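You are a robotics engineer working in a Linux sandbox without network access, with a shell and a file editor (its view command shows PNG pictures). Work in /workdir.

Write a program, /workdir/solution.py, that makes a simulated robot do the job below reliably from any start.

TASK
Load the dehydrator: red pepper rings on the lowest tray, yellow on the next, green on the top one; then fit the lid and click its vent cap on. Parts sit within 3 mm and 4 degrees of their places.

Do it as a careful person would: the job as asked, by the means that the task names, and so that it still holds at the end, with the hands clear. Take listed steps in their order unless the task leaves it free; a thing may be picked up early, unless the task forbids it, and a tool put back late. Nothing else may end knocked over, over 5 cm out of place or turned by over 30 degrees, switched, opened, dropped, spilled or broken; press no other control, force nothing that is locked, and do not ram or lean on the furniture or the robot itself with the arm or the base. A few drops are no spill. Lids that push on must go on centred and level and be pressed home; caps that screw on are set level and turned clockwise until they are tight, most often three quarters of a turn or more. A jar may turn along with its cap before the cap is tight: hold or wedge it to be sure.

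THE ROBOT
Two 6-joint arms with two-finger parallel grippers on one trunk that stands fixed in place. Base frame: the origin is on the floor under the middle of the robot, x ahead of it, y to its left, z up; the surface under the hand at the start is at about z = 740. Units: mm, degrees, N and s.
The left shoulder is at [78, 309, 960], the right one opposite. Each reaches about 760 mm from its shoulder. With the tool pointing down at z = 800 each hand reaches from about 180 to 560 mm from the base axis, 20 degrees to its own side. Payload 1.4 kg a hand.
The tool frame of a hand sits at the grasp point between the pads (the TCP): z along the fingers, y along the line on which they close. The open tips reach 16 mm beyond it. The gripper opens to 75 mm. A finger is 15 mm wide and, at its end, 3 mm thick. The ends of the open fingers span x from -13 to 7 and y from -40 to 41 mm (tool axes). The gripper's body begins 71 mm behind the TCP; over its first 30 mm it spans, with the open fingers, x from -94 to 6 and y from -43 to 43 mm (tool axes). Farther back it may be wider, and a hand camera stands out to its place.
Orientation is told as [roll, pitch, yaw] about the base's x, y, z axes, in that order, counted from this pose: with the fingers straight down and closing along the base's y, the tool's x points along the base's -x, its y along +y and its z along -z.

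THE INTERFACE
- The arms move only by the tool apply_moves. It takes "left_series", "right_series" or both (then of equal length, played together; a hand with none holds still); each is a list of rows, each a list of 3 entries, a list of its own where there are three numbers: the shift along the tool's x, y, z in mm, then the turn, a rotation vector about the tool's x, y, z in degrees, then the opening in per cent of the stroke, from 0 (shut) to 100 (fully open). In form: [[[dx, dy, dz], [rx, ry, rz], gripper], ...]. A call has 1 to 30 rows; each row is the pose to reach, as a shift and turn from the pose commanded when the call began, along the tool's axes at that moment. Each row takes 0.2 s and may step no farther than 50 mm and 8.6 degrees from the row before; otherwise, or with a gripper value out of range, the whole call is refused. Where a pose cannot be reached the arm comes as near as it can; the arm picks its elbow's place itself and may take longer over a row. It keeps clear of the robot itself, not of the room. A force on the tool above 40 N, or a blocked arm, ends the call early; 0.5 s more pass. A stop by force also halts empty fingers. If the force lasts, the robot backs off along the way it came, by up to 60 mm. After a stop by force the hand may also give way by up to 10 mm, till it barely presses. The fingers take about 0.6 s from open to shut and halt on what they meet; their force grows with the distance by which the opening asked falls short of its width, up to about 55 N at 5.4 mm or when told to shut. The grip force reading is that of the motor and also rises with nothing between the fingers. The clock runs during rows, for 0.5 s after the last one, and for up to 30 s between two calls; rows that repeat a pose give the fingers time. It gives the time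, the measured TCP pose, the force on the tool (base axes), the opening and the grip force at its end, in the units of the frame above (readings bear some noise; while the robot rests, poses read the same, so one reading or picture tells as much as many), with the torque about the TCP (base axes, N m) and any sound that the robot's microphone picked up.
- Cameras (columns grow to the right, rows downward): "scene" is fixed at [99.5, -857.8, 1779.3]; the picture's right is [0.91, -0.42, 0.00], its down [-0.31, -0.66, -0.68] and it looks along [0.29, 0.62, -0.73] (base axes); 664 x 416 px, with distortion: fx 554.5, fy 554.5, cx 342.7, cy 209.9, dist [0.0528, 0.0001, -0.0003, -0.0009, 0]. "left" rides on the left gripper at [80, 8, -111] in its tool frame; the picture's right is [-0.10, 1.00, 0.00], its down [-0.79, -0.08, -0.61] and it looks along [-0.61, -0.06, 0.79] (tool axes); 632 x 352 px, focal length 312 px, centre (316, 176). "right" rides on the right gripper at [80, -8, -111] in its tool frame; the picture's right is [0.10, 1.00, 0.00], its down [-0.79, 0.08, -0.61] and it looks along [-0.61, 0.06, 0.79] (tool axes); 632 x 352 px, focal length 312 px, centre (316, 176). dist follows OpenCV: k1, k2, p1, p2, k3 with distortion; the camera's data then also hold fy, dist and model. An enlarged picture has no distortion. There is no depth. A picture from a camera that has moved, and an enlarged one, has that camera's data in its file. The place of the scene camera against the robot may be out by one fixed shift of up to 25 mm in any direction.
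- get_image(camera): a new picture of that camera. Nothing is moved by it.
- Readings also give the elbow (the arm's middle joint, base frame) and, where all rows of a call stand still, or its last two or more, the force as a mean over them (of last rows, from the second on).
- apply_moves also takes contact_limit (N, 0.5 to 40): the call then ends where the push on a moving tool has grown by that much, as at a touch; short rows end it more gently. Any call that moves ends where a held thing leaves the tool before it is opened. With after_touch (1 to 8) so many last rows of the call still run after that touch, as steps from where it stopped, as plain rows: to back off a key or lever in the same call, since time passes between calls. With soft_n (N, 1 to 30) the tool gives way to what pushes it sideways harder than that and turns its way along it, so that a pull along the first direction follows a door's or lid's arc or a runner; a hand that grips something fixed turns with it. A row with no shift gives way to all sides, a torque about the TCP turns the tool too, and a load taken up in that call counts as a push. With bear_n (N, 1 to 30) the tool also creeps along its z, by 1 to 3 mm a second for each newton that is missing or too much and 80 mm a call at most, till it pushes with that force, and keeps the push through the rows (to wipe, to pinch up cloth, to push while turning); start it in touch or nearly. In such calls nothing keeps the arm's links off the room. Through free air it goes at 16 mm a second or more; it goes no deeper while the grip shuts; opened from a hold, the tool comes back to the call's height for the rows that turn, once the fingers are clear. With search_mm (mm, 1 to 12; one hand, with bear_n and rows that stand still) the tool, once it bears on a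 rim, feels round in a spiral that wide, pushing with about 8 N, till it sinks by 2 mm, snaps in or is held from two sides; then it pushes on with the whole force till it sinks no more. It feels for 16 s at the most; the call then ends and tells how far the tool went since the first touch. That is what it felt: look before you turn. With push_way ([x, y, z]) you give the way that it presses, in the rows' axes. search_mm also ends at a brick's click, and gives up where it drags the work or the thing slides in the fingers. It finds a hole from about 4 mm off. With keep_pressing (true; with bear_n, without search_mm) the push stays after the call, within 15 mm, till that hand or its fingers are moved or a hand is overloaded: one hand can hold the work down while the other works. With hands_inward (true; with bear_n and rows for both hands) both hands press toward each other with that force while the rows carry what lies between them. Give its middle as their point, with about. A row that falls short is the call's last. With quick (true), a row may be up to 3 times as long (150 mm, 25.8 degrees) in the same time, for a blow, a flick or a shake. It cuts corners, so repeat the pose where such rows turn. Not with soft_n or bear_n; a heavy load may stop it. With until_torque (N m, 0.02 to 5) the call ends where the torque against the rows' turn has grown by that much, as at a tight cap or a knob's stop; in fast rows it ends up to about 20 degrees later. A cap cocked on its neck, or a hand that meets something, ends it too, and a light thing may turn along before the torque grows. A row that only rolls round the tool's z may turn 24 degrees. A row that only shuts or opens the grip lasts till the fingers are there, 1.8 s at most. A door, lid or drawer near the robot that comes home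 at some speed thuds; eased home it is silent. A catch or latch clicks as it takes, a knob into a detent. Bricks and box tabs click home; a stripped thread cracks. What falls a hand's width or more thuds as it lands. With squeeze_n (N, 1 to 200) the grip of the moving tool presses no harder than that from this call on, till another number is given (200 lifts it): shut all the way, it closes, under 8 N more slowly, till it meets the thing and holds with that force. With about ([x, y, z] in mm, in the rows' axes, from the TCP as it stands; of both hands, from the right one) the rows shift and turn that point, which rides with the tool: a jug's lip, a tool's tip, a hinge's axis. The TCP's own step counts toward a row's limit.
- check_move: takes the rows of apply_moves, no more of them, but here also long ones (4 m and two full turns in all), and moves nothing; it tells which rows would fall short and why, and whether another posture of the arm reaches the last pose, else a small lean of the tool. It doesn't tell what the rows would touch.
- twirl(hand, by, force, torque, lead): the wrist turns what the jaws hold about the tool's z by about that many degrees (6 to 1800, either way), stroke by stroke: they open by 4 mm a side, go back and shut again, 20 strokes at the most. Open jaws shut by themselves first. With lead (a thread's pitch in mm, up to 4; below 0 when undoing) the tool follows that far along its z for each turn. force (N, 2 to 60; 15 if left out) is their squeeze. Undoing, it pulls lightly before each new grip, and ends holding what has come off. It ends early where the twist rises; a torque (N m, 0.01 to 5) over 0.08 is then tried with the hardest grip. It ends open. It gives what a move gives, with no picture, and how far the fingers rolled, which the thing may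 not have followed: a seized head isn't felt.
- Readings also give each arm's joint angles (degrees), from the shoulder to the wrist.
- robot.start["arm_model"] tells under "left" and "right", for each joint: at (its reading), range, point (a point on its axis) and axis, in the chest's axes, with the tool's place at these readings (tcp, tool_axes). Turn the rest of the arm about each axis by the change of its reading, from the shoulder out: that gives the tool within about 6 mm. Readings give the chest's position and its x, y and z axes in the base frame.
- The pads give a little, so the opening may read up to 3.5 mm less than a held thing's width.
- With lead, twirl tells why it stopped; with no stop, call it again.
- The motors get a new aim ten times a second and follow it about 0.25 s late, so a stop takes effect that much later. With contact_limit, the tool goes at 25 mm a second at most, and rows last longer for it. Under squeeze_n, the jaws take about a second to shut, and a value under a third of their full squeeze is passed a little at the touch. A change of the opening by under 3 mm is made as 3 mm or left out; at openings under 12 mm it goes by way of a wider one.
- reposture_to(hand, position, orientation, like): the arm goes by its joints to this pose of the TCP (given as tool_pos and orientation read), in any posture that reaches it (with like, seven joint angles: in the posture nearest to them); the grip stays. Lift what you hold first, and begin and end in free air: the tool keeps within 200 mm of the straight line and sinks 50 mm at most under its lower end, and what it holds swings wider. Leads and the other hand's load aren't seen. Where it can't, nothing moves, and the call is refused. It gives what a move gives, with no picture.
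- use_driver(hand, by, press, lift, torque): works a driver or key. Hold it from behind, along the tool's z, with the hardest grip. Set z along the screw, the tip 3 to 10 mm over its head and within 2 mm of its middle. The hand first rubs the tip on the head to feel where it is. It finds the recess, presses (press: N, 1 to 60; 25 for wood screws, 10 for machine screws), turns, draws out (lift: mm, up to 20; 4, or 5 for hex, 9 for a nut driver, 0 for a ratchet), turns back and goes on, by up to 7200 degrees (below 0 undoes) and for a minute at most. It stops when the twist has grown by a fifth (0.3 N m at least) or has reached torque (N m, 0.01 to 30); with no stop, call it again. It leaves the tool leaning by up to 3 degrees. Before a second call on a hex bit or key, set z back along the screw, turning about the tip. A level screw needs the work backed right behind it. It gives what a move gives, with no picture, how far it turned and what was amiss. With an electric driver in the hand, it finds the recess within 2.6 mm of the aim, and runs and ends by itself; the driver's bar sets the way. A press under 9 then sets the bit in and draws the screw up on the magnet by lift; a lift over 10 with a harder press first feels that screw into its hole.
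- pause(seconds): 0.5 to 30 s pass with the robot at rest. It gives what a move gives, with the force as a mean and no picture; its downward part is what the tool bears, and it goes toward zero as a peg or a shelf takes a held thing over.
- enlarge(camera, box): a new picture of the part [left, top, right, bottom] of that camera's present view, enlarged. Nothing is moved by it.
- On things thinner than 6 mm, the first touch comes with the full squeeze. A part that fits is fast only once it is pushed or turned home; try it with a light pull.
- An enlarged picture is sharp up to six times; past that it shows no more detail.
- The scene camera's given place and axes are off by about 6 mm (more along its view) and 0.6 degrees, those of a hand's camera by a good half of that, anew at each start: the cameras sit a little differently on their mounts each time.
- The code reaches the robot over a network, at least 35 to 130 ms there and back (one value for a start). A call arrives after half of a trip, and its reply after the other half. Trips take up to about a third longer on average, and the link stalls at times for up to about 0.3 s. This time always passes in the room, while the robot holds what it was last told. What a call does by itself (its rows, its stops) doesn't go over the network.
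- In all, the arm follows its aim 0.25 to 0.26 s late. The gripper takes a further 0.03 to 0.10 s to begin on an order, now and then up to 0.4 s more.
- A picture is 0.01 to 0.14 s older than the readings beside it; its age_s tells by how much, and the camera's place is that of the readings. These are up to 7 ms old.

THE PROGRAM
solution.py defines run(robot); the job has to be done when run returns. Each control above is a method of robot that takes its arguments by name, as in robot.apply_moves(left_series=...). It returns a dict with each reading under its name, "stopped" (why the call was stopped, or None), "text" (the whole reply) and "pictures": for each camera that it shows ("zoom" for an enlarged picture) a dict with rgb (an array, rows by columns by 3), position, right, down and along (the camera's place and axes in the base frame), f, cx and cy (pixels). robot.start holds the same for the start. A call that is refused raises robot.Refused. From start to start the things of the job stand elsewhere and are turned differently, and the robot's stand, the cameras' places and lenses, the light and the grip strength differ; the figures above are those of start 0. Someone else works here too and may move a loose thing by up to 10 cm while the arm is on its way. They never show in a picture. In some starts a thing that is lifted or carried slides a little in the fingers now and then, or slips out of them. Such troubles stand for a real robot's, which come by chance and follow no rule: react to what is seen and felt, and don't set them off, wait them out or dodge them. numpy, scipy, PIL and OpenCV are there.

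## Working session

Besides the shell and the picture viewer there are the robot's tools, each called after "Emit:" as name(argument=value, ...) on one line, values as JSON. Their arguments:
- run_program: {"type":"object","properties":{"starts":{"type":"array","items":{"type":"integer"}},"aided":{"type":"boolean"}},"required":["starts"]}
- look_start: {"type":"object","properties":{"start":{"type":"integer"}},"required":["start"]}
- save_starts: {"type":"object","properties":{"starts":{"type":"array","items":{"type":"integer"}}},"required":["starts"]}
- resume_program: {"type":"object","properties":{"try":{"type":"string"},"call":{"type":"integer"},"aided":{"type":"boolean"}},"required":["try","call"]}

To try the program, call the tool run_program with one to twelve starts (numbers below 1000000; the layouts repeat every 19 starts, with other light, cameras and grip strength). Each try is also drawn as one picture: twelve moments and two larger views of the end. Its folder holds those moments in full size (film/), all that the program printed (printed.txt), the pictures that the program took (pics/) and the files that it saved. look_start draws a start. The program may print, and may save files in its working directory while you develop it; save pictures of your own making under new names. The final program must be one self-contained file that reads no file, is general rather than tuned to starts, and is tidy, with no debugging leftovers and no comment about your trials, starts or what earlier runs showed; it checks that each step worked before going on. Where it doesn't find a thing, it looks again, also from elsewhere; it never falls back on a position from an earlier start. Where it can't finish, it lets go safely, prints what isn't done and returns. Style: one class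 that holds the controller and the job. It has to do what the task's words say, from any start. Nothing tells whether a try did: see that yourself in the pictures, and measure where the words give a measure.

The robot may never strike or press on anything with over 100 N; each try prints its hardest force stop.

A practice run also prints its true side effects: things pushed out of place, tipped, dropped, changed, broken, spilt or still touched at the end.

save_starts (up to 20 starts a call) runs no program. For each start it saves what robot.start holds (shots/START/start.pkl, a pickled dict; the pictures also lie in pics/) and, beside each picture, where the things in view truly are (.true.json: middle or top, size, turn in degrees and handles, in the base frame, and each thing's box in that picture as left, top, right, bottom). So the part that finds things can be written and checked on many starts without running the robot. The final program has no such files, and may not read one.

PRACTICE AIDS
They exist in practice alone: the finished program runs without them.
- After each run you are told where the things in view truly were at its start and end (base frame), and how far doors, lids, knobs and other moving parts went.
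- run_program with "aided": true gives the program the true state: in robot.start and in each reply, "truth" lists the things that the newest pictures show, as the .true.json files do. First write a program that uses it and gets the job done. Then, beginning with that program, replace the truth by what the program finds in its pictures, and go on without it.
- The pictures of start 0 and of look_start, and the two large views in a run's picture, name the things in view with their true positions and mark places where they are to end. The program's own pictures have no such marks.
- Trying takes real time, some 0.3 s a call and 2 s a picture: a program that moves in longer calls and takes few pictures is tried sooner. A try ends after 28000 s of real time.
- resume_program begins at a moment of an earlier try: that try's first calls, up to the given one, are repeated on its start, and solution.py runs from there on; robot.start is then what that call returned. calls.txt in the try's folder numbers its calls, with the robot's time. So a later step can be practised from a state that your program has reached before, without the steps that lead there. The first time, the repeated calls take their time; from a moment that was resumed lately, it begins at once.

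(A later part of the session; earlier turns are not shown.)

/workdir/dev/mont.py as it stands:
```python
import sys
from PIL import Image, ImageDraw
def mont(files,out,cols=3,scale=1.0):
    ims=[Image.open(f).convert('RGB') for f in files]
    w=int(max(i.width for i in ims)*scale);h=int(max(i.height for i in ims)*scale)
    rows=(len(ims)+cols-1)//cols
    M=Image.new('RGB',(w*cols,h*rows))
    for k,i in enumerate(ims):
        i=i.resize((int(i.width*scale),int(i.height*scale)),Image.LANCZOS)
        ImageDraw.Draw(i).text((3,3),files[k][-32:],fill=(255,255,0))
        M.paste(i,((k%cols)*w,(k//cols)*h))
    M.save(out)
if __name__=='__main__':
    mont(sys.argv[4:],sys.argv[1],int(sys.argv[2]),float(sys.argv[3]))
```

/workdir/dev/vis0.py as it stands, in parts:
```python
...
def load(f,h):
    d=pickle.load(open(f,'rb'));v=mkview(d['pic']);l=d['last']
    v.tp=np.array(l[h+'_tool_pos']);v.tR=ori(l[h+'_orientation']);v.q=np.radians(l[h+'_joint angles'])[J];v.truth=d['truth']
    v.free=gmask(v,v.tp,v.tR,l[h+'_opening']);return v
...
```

View /workdir/dev/lay.png

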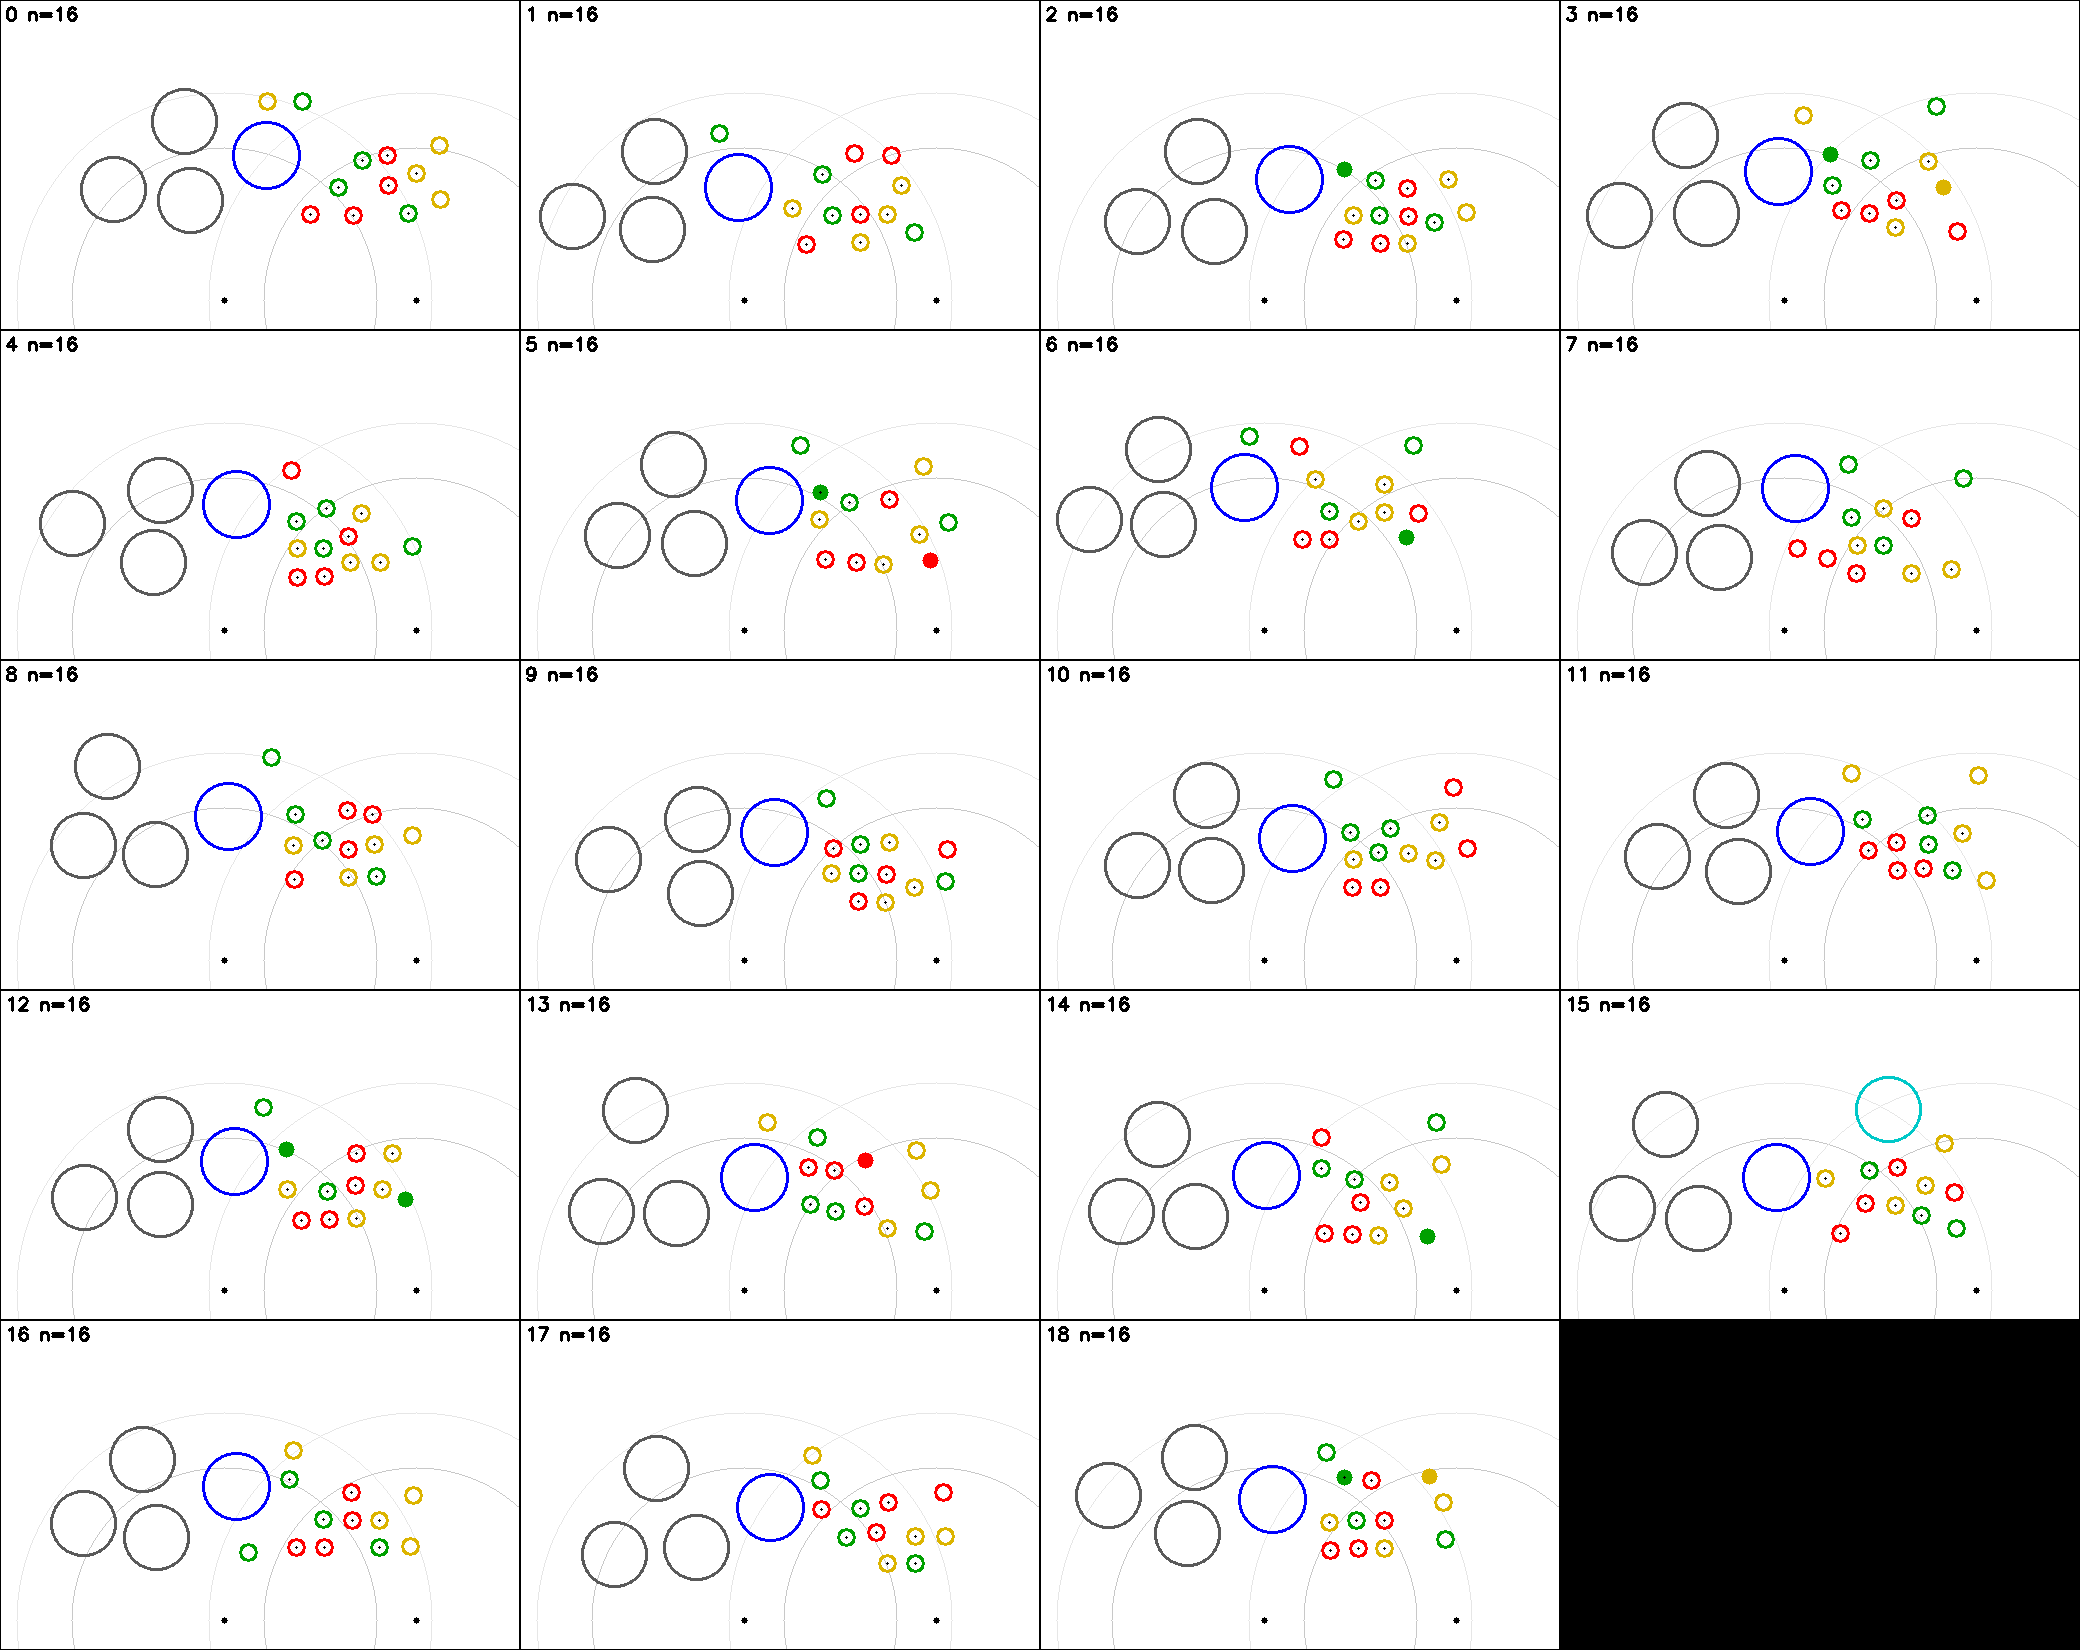

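View /workdir/dev/m1.png

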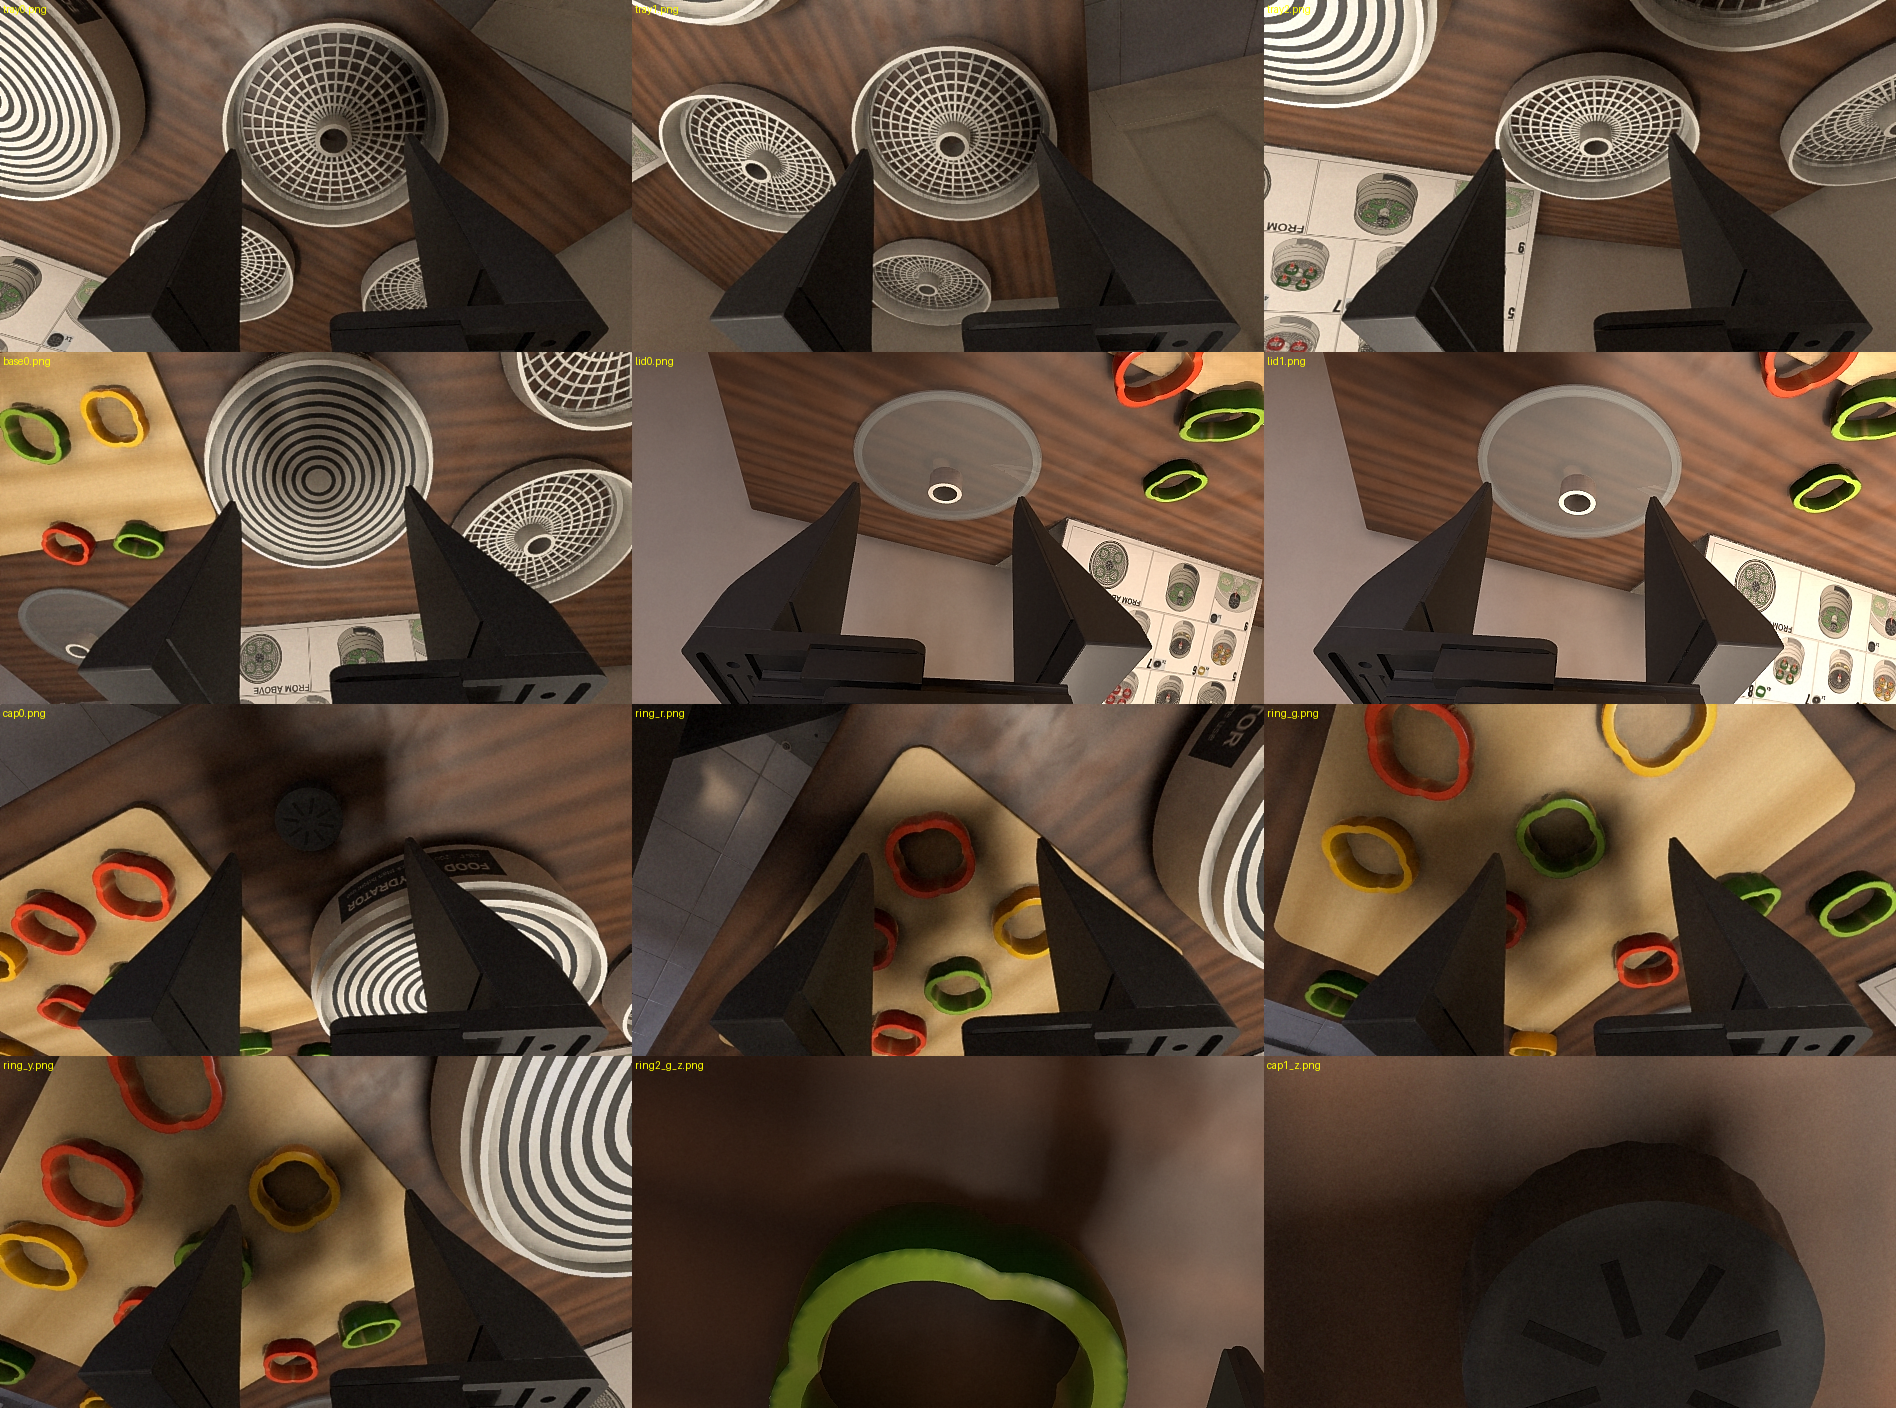

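```bash
cd /workdir; python3 - <<'E'
import json,glob,collections
S=collections.Counter()
for s in range(19):
    T={}
    for f in glob.glob(f'shots/{s}/pics/*.true.json'):
        for t in json.load(open(f))['things']: T[(t['name'],tuple(t['centre']))]=t
    for t in T.values(): S[t['name'],tuple(t['size'])]+=1
    print(s,[t['yaw'] for t in T.values() if 'tray' in t['name']],[(t['centre'][:2],t['yaw']) for t in T.values() if 'base' in t['name']])
print(S)
E
python3 dev/mont.py dev/m1.png 5 0.6 $(for s in $(seq 0 18); do echo shots/$s/pics/000_right.png; done); cat dev/t2.py; sed -n 1,60p dev/e5.py | head -70
```

```text
0 [-4.0, 7.0, 5.0] [([513.0, 168.0], -90.0)]
1 [3.0, -81.0, 14.0] [([413.0, 318.0], -90.0)]
2 [3.0, 7.0, -11.0] [([440.0, 220.0], -87.0)]
3 [2.0, 87.0, 12.0] [([463.0, 318.0], -90.0)]
4 [5.0, 94.0, -1.0] [([454.0, 262.0], -95.0)]
5 [5.0, 7.0, 4.0] [([467.0, 219.0], -93.0)]
6 [0.0, 7.0, 14.0] [([509.0, 362.0], -89.0)]
7 [1.0, 9.0, 5.0] [([505.0, 263.0], -89.0)]
8 [0.0, 7.0, -171.0] [([511.0, 286.0], -91.0)]
9 [1.0, -93.0, 1.0] [([460.0, 206.0], 1.0)]
10 [0.0, 7.0, 14.0] [([441.0, 212.0], -82.0)]
11 [0.0, 4.0, 14.0] [([463.0, 218.0], -90.0)]
12 [0.0, 5.0, 4.0] [([463.0, 268.0], -90.0)]
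13 [4.0, 7.0, -179.0] [([413.0, 268.0], -90.0)]
14 [0.0, 7.0, 179.0] [([419.0, 291.0], -90.0)]
15 [-9.0, -180.0, 9.0] [([414.0, 324.0], -90.0)]
16 [-4.0, 2.0, -4.0] [([480.0, 260.0], -89.0)]
17 [-3.0, 67.0, -4.0] [([413.0, 218.0], -90.0)]
18 [1.0, -80.0, 11.0] [([440.0, 274.0], -91.0)]
Counter({('red pepper ring', (51.0, 52.0, 16.0)): 76, ('yellow pepper ring', (51.0, 51.0, 16.0)): 76, ('green pepper ring', (52.0, 51.0, 16.0)): 75, ('drying tray', (200.0, 200.0, 34.0)): 57, ('dehydrator base', (212.0, 212.0, 62.0)): 19, ('dehydrator lid', (200.0, 200.0, 39.0)): 1})
from vis0 import *
from scipy.optimize import least_squares
D=pickle.load(open('basefits.pkl','rb'))
for (s,h),o in D.items():
    K=Kin(pickle.load(open(f'../shots/{s}/start.pkl','rb'))['arm_model'][h],np.array([0,0,960.]))
    L=[l for l in pickle.load(open(f'../runs/007_start{s}/log.pkl','rb')) if l['h']==h]
    for d in o:
        d['q'],_=K.ik(d['tp'],d['tR'],d['q'])
        k=[i for i,l in enumerate(L) if np.allclose(l['last'][h+'_tool_pos'],d['tp'])][0]
        d['sg']=np.sign(np.radians(L[k]['last'][h+'_joint angles'])[J]-np.radians(L[k-1]['last'][h+'_joint angles'])[J]) if k else np.zeros(6)
        p,R,P,A=K.fk(d['q'],True)
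        com=[(P[1]+P[2])/2,(P[2]+P[3])/2,P[4],p+R@[-40,0,-110]];ms=[1.2,1.0,.5,.9];first=[1,2,3,5]
        d['tau']=np.array([sum(m*np.cross(c-P[j],[0,0,-9.81e-3])@A[j] for m,c,f in zip(ms,com,first) if f>=j) for j in range(6)])
        d['cp']=d['tR'].T@(d['pos']-d['tp']);d['cR']=d['tR'].T@d['R']
    def res(x,use):
        r=[]
        for d in o:
            dq=x[:6]+use[0]*x[6:12]*d['tau']+use[1]*x[12:18]*d['sg']
            p,R=K.fk(d['q']+np.radians(dq));cp=p+R@(d['cp']+x[18:21]);cR=R@rv(np.radians(x[21:24]))@d['cR']
            r.append(np.r_[cp+cR@d['c']*(1+use[2]*x[27]/100)-d['B']-x[24:27],np.degrees(np.cross(cR@d['n'],UP))[:2]*3])
        return np.array(r)
    sig=np.r_[[2]*6,[1]*6,[.5]*6,[3]*3,[.4]*3,.3,.3,5,1]
    print('==',s,h,len(o))
    for use in((0,0,0),(1,0,0),(1,1,0),(1,1,1)):
        x=least_squares(lambda x:np.r_[res(x,use).ravel()/.5,x/sig],np.zeros(28),loss='linear').x
        print(use,'rms',res(x,use).std(0),abs(res(x,use)).max(0))
    print(' off',x[:6],'sag',x[6:12],'back',x[12:18],'\n cam',x[18:24],'B',x[24:])
def run(robot):
    d=Dev(robot)
    d.go('right',[300,-330,980],tool(0))
    d.go('left',[330,330,1000],tool(0))
    def tiles(h,name,P,half):
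        p=d.pic(h,name)
        d.pic(h,name+'_z',P)
    def aim(h,name,target,az,tilt,spin,dist,box=[166,20,466,187]):
        R=tool(az,tilt,spin); c=np.array([80,8 if h=='left' else -8,-111.]); u=np.array([-.45,-.045 if h=='left' else .045,.89])
        d.go(h,np.array(target)-R@(c+u*dist),R,hold=2); tiles(h,name,box,0)
    aim('left','tray0',[334,538,760],40,0,0,300)
    aim('left','tray1',[334,538,760],20,10,60,330)
    aim('left','tray2',[571,517,760],23,25,0,330)
    aim('left','tray3',[453,787,760],51,25,0,330)
    aim('left','base0',[440,274,790],0,0,0,300)
    aim('left','base1',[440,274,790],0,10,40,300)
    aim('left','cap0',[283,228,758],-18,0,0,200,[256,80,376,147])
    aim('left','cap1',[283,228,758],-18,10,-70,200,[256,80,376,147])
    aim('left','ring_y',[368,95,758],-34,0,0,200,[236,70,396,160])
    aim('left','ring_g',[373,11,758],-43,0,0,200,[236,70,396,160])
    aim('left','ring_r',[281,92,758],-43,0,0,200,[236,70,396,160])
    d.go('left',[330,330,1000],tool(0))
    aim('right','lid0',[678,-119,760],16,25,0,330)
    aim('right','lid1',[678,-119,760],16,15,0,300)
    aim('right','ring2_y',[287,-78,758],44,0,0,200,[236,70,396,160])
    aim('right','ring2_g',[315,-266,748],8,0,0,200,[236,70,396,160])
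    aim('right','ring2_r',[375,-76,758],35,0,0,200,[236,70,396,160])
```

View /workdir/dev/m1.png

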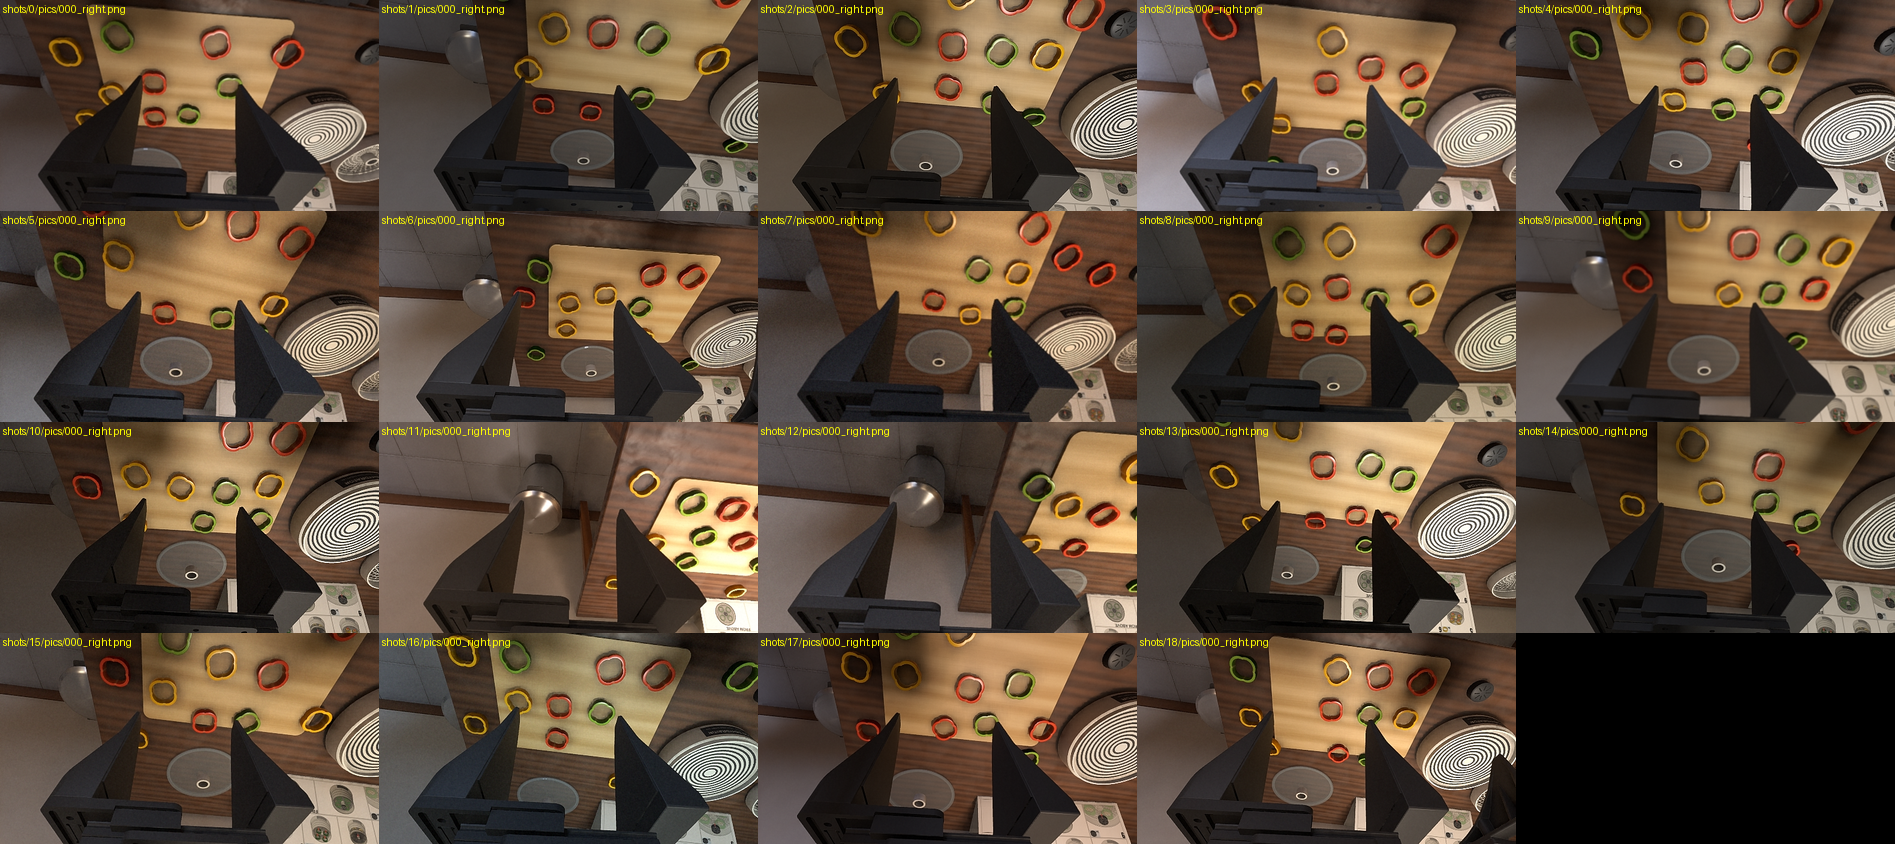

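```bash
cd /workdir/dev; python3 t2.py 2>&1 | grep -v '^(0, 0, 0)\|^(1, 1, 1)'; cat e4.py; python3 - <<'E'
import pickle
d=pickle.load(open('/workdir/runs/007_start5/v_left_03.pkl','rb'))
print({k:v for k,v in d['pic'].items() if k!='rgb'}); print(d['last'])
E
ls /workdir/runs/007_start5 | head -30
```

```text
== 18 left 56
(1, 0, 0) rms [0.67 1.69 0.59 0.64 0.57] [2.17 3.82 1.19 1.41 1.72]
(1, 1, 0) rms [0.61 1.2  0.46 0.54 0.62] [2.05 2.77 1.07 1.31 1.6 ]
 off [-0.39  2.06 -1.82  3.9  -0.46 -0.98] sag [ 0.   -0.12 -0.06  0.38 -0.52  0.28] back [-0.19 -0.06 -0.01 -0.06 -0.11 -0.12] 
 cam [-0.98 -2.43  7.13  0.15 -0.15  0.17] B [-3.34  0.23  0.63  1.54]
== 18 right 17
(1, 0, 0) rms [1.4  0.88 0.9  0.3  0.37] [3.16 1.74 1.55 0.6  0.89]
(1, 1, 0) rms [0.68 0.39 0.44 0.19 0.21] [1.64 0.72 0.81 0.46 0.43]
 off [-0.03  0.54 -1.74  0.84  1.64 -1.92] sag [ 0.    0.01  0.39 -0.09  0.89 -0.03] back [-0.18 -0.1  -0.05 -0.04 -0.11 -0.11] 
 cam [ 0.17  3.82  3.2  -0.17  0.03 -0.21] B [-0.08 -0.12 -6.4  -0.5 ]
== 5 left 53
(1, 0, 0) rms [0.98 0.87 0.49 0.62 0.57] [2.48 1.92 1.29 1.26 2.12]
(1, 1, 0) rms [0.68 0.64 0.44 0.51 0.44] [1.95 2.55 1.13 1.11 1.85]
 off [ 1.55 -1.44  1.51 -1.19  2.53 -1.9 ] sag [ 0.    0.1  -0.23  0.72  0.28 -0.34] back [-0.11 -0.03 -0.01 -0.08 -0.1  -0.19] 
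 cam [-0.57  0.3   3.87  0.24 -0.3   0.07] B [ 0.94 -0.18  1.2  -0.32]
== 5 right 15
(1, 0, 0) rms [1.33 0.92 1.09 0.58 0.45] [3.02 1.83 1.65 1.42 1.28]
(1, 1, 0) rms [0.76 0.68 0.53 0.48 0.32] [1.68 1.45 0.93 0.91 0.81]
 off [-0.51  1.62 -1.9  -0.21  0.07 -4.67] sag [ 0.   -0.02  0.33  1.12  0.38  0.18] back [-0.13 -0.05  0.04 -0.03 -0.11 -0.2 ] 
 cam [ 0.92  0.37  4.83  0.04 -0.07 -0.21] B [-0.24 -0.3  -7.82 -0.17]
== 0 left 56
(1, 0, 0) rms [1.03 2.31 1.17 0.57 0.95] [3.   5.6  3.52 1.46 4.06]
(1, 1, 0) rms [0.91 1.6  0.97 0.54 1.02] [2.58 3.68 3.51 1.46 4.38]
 off [-0.06  4.07 -3.29  4.83  1.96 -2.64] sag [ 0.   -0.16 -0.02  0.31  1.86  0.18] back [-0.22 -0.1   0.03  0.01 -0.1  -0.14] 
 cam [ 4.11 -1.77 -5.99 -0.03 -0.01  0.26] B [-3.57  1.04  0.04  1.98]
== 0 right 13
(1, 0, 0) rms [1.22 0.96 0.88 0.4  0.21] [2.25 2.21 1.94 0.82 0.57]
(1, 1, 0) rms [1.02 0.56 0.55 0.33 0.31] [1.7  1.47 1.02 0.62 0.57]
 off [ 0.55 -0.45 -0.68 -0.65  0.99 -0.12] sag [-0.    0.04  0.2   0.24 -0.04  0.1 ] back [-0.1  -0.07  0.02  0.01  0.02 -0.15] 
 cam [-3.26 -0.45  0.55 -0.02  0.23 -0.02] B [ 0.03  0.03 -1.75 -0.77]
def run(robot):
    d=Dev(robot)
    T=robot.start['truth']
    B=np.array([t for t in T if 'base' in t['name']][0]['centre'])
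    d.go('right',[300,-330,980],tool(0))
    rng=np.random.default_rng(1)
    def cam_ok(p,R,h):
        c=p+R@[80,8,-111]; al=R@np.array([-.61,0,.79]); v=np.array([B[0],B[1],800])-c
        Rc=np.array([R@[0,1,0],R@[-.79,0,-.61],al]); w=Rc@v
        return abs(w[0]/w[2])<.45 and -.4<w[1]/w[2]<0.05 and c[2]>900
    for h,n in(('left',40),('right',16)):
        K=d.K[h];k=0;ax=np.array([60,300 if h=='left' else -300])
        while k<n:
            if h=='left': p=np.array([B[0],B[1],0])+rng.uniform([-200,-200,860],[80,200,1000])
            else: p=rng.uniform([250,-100,880],[550,200,1020])
            az=np.degrees(np.arctan2(*(p[:2]-ax)[::-1]))
            R=tool(az,rng.uniform(-5,30),rng.uniform(-90,90))
            if not cam_ok(p,R,h): continue
            q,e=K.ik(p,R,d.q(h))
            if e>.1 or q[2]<0.2 or q[2]>2.5 or (q-K.lim[:,0]).min()<.1 or (K.lim[:,1]-q).min()<.1: continue
            q0=d.q(h)
            if abs(q[5]-q0[5])>2: continue
            d.go(h,p,R,hold=1); d.pic(h,f'v_{h}_{k:02d}'); k+=1
            if k%4==0:
                for sg in (1,-1):
                    dq=np.radians([2,4,-4,5,3,6])*sg
                    d.go(h,*K.fk(q+dq)); d.go(h,*K.fk(q-dq*.25),hold=1); d.pic(h,f'v_{h}_{k-1:02d}_{sg+1}')
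        if h=='left': d.go(h,[300,520,1000],tool(30))
{'position': array([372.1, 396.5, 968.8]), 'right': array([0.7598, 0.5609, 0.3287]), 'down': array([ 0.1998, -0.6826,  0.7029]), 'along': array([ 0.6186, -0.4684, -0.6308]), 'f': 311.7, 'cx': 316.0, 'cy': 176.0, 'age_s': 0.096}
{'stopped': None, 'text': "time_s: 11.5\nleft_tool_pos: [456.4, 334.0, 880.4]\nleft_orientation: [18.4, -11.6, -51.5]\nleft_wrist_force: [3.7, -0.2, 0.0]\nleft_ft_torque: [0.01, 0.02, 0.07]\nleft_opening: 75.1\nleft_grip_force: 0.0\nleft_joint angles: [1.2, 18.4, 0.0, 108.2, 32.0, 93.1, -49.0]\nleft_elbow: [163.0, 297.9, 1211.1]\nright_tool_pos: [300.5, -329.1, 978.4]\nright_orientation: [0.1, 1.0, -0.7]\nright_wrist_force: [2.7, 0.0, 0.9]\nright_ft_torque: [-0.03, 0.05, -0.02]\nright_opening: 75.1\nright_grip_force: 0.0\nright_joint angles: [-6.0, 3.9, 0.0, 101.0, 76.0, 90.0, -5.4]\nright_elbow: [98.1, -304.0, 1223.0]\nleft joints allow a turn about the tool's z of: [60.0, -180.0]\nchest position: [-0.0, 0.1, 960.1]\nchest axes: [[1.0, 0.0, 0.0], [0.0, 1.0, 0.0], [0.0, 0.0, 1.0]]", 'time_s': 11.5, 'left_tool_pos': [456.4, 334.0, 880.4], 'left_orientation': [18.4, -11.6, -51.5], 'left_wrist_force': [3.7, -0.2, 0.0], 'left_ft_torque': [0.01, 0.02, 0.07], 'left_opening': 75.1, 'left_grip_force': 0.0, 'left_joint angles': [1.2, 18.4, 0.0, 108.2, 32.0, 93.1, -49.0], 'left_elbow': [163.0, 297.9, 1211.1], 'right_tool_pos': [300.5, -329.1, 978.4], 'right_orientation': [0.1, 1.0, -0.7], 'right_wrist_force': [2.7, 0.0, 0.9], 'right_ft_torque': [-0.03, 0.05, -0.02], 'right_opening': 75.1, 'right_grip_force': 0.0, 'right_joint angles': [-6.0, 3.9, 0.0, 101.0, 76.0, 90.0, -5.4], 'right_elbow': [98.1, -304.0, 1223.0], "left joints allow a turn about the tool's z of": [60.0, -180.0], 'chest position': [-0.0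, 0.1, 960.1], 'chest axes': [[1.0, 0.0, 0.0], [0.0, 1.0, 0.0], [0.0, 0.0, 1.0]], 'truth': [{'name': 'dehydrator base', 'centre': [467.0, 219.0, 771.0], 'size': [212.0, 212.0, 62.0], 'yaw': -93.0, 'tilt': 0, 'foot_top_z': [740.0, 802.0]}, {'name': 'drying tray', 'centre': [334.0, 455.0, 757.0], 'size': [200.0, 200.0, 34.0], 'yaw': 5.0, 'tilt': 0, 'foot_top_z': [740.0, 774.0], 'handles': [[334.0, 455.0, 756.0]]}, {'name': 'red pepper ring', 'centre': [279.0, -282.0, 755.0], 'size': [51.0, 52.0, 16.0], 'yaw': -66.0, 'tilt': 17, 'foot_top_z': [738.0, 773.0]}, {'name': 'red pepper ring', 'centre': [272.0, -52.0, 758.0], 'size': [51.0, 52.0, 16.0], 'yaw': 20.0, 'tilt': 0, 'foot_top_z': [750.0, 766.0]}, {'name': 'red pepper ring', 'centre': [470.0, -156.0, 758.0], 'size': [51.0, 52.0, 16.0], 'yaw': -73.0, 'tilt': 0, 'foot_top_z': [750.0, 766.0]}, {'name': 'red pepper ring', 'centre': [284.0, 46.0, 758.0], 'size': [51.0, 52.0, 16.0], 'yaw': -119.0, 'tilt': 0, 'foot_top_z': [750.0, 766.0]}, {'name': 'drying tray', 'centre': [358.0, 696.0, 757.0], 'size': [200.0, 200.0, 34.0], 'yaw': 7.0, 'tilt': 0, 'foot_top_z': [740.0, 774.0], 'handles': [[358.0, 696.0, 756.0]]}, {'name': 'yellow pepper ring', 'centre': [408.0, 65.0, 758.0], 'size': [51.0, 51.0, 16.0], 'yaw': 174.0, 'tilt': 0, 'foot_top_z': [750.0, 766.0]}, {'name': 'yellow pepper ring', 'centre': [575.0, -262.0, 748.0], 'size': [51.0, 51.0, 16.0], 'yaw': -175.0, 'tilt': 0, 'foot_top_z': [740.0, 756.0]}, {'name': 'yellow pepper ring', 'centre': [267.0, -136.0, 758.0], 'size': [51.0, 51.0, 16.0], 'yaw': 33.0, 'tilt': 0, 'foot_top_z': [750.0, 766.0]}, {'name': 'yellow pepper ring', 'centre': [360.0, -247.0, 758.0], 'size': [51.0, 51.0, 16.0], 'yaw': -104.0, 'tilt': 0, 'foot_top_z': [750.0, 766.0]}, {'name': 'drying tray', 'centre':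 [580.0, 519.0, 757.0], 'size': [200.0, 200.0, 34.0], 'yaw': 4.0, 'tilt': 0, 'foot_top_z': [740.0, 774.0], 'handles': [[580.0, 519.0, 756.0]]}, {'name': 'green pepper ring', 'centre': [638.0, 124.0, 748.0], 'size': [52.0, 51.0, 16.0], 'yaw': -126.0, 'tilt': 0, 'foot_top_z': [740.0, 756.0]}, {'name': 'green pepper ring', 'centre': [398.0, -340.0, 748.0], 'size': [52.0, 51.0, 16.0], 'yaw': -98.0, 'tilt': 0, 'foot_top_z': [740.0, 756.0]}, {'name': 'green pepper ring', 'centre': [491.0, 61.0, 756.0], 'size': [52.0, 51.0, 16.0], 'yaw': 110.0, 'tilt': 19, 'foot_top_z': [738.0, 775.0]}, {'name': 'green pepper ring', 'centre': [462.0, -30.0, 758.0], 'size': [52.0, 51.0, 16.0], 'yaw': -166.0, 'tilt': 0, 'foot_top_z': [750.0, 766.0]}]}
calls.txt
film
film.png
log.pkl
log.txt
pics
printed.txt
solution.py
v_left_00.pkl
v_left_00.png
v_left_01.pkl
v_left_01.png
v_left_02.pkl
v_left_02.png
v_left_03.pkl
v_left_03.png
v_left_03_0.pkl
v_left_03_0.png
v_left_03_2.pkl
v_left_03_2.png
v_left_04.pkl
v_left_04.png
v_left_05.pkl
v_left_05.png
v_left_06.pkl
v_left_06.png
v_left_07.pkl
v_left_07.png
v_left_07_0.pkl
v_left_07_0.png
```

```bash
cd /workdir/dev; python3 - <<'E'
from vis0 import *
T=[]
for s in(18,5,0):
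  row=[]
  for h in('left','right'):
    V=[load(f,h) for f in sorted(glob.glob(f'../runs/007_start{s}/v_{h}_0?.pkl'))]
    m=np.percentile([v.rgb for v in V],85,axis=0).astype('u1')
    for x0 in((205,380) if h=='left' else (192,367)):
        row.append(cv2.resize(m[120:190,x0:x0+60],None,fx=6,fy=6,interpolation=cv2.INTER_CUBIC))
  T.append(np.hstack(row))
im=np.vstack(T);Image.fromarray((255*(im/255)**.6).astype('u1')).save('m1.png')
E
```

```text
(no output)
```

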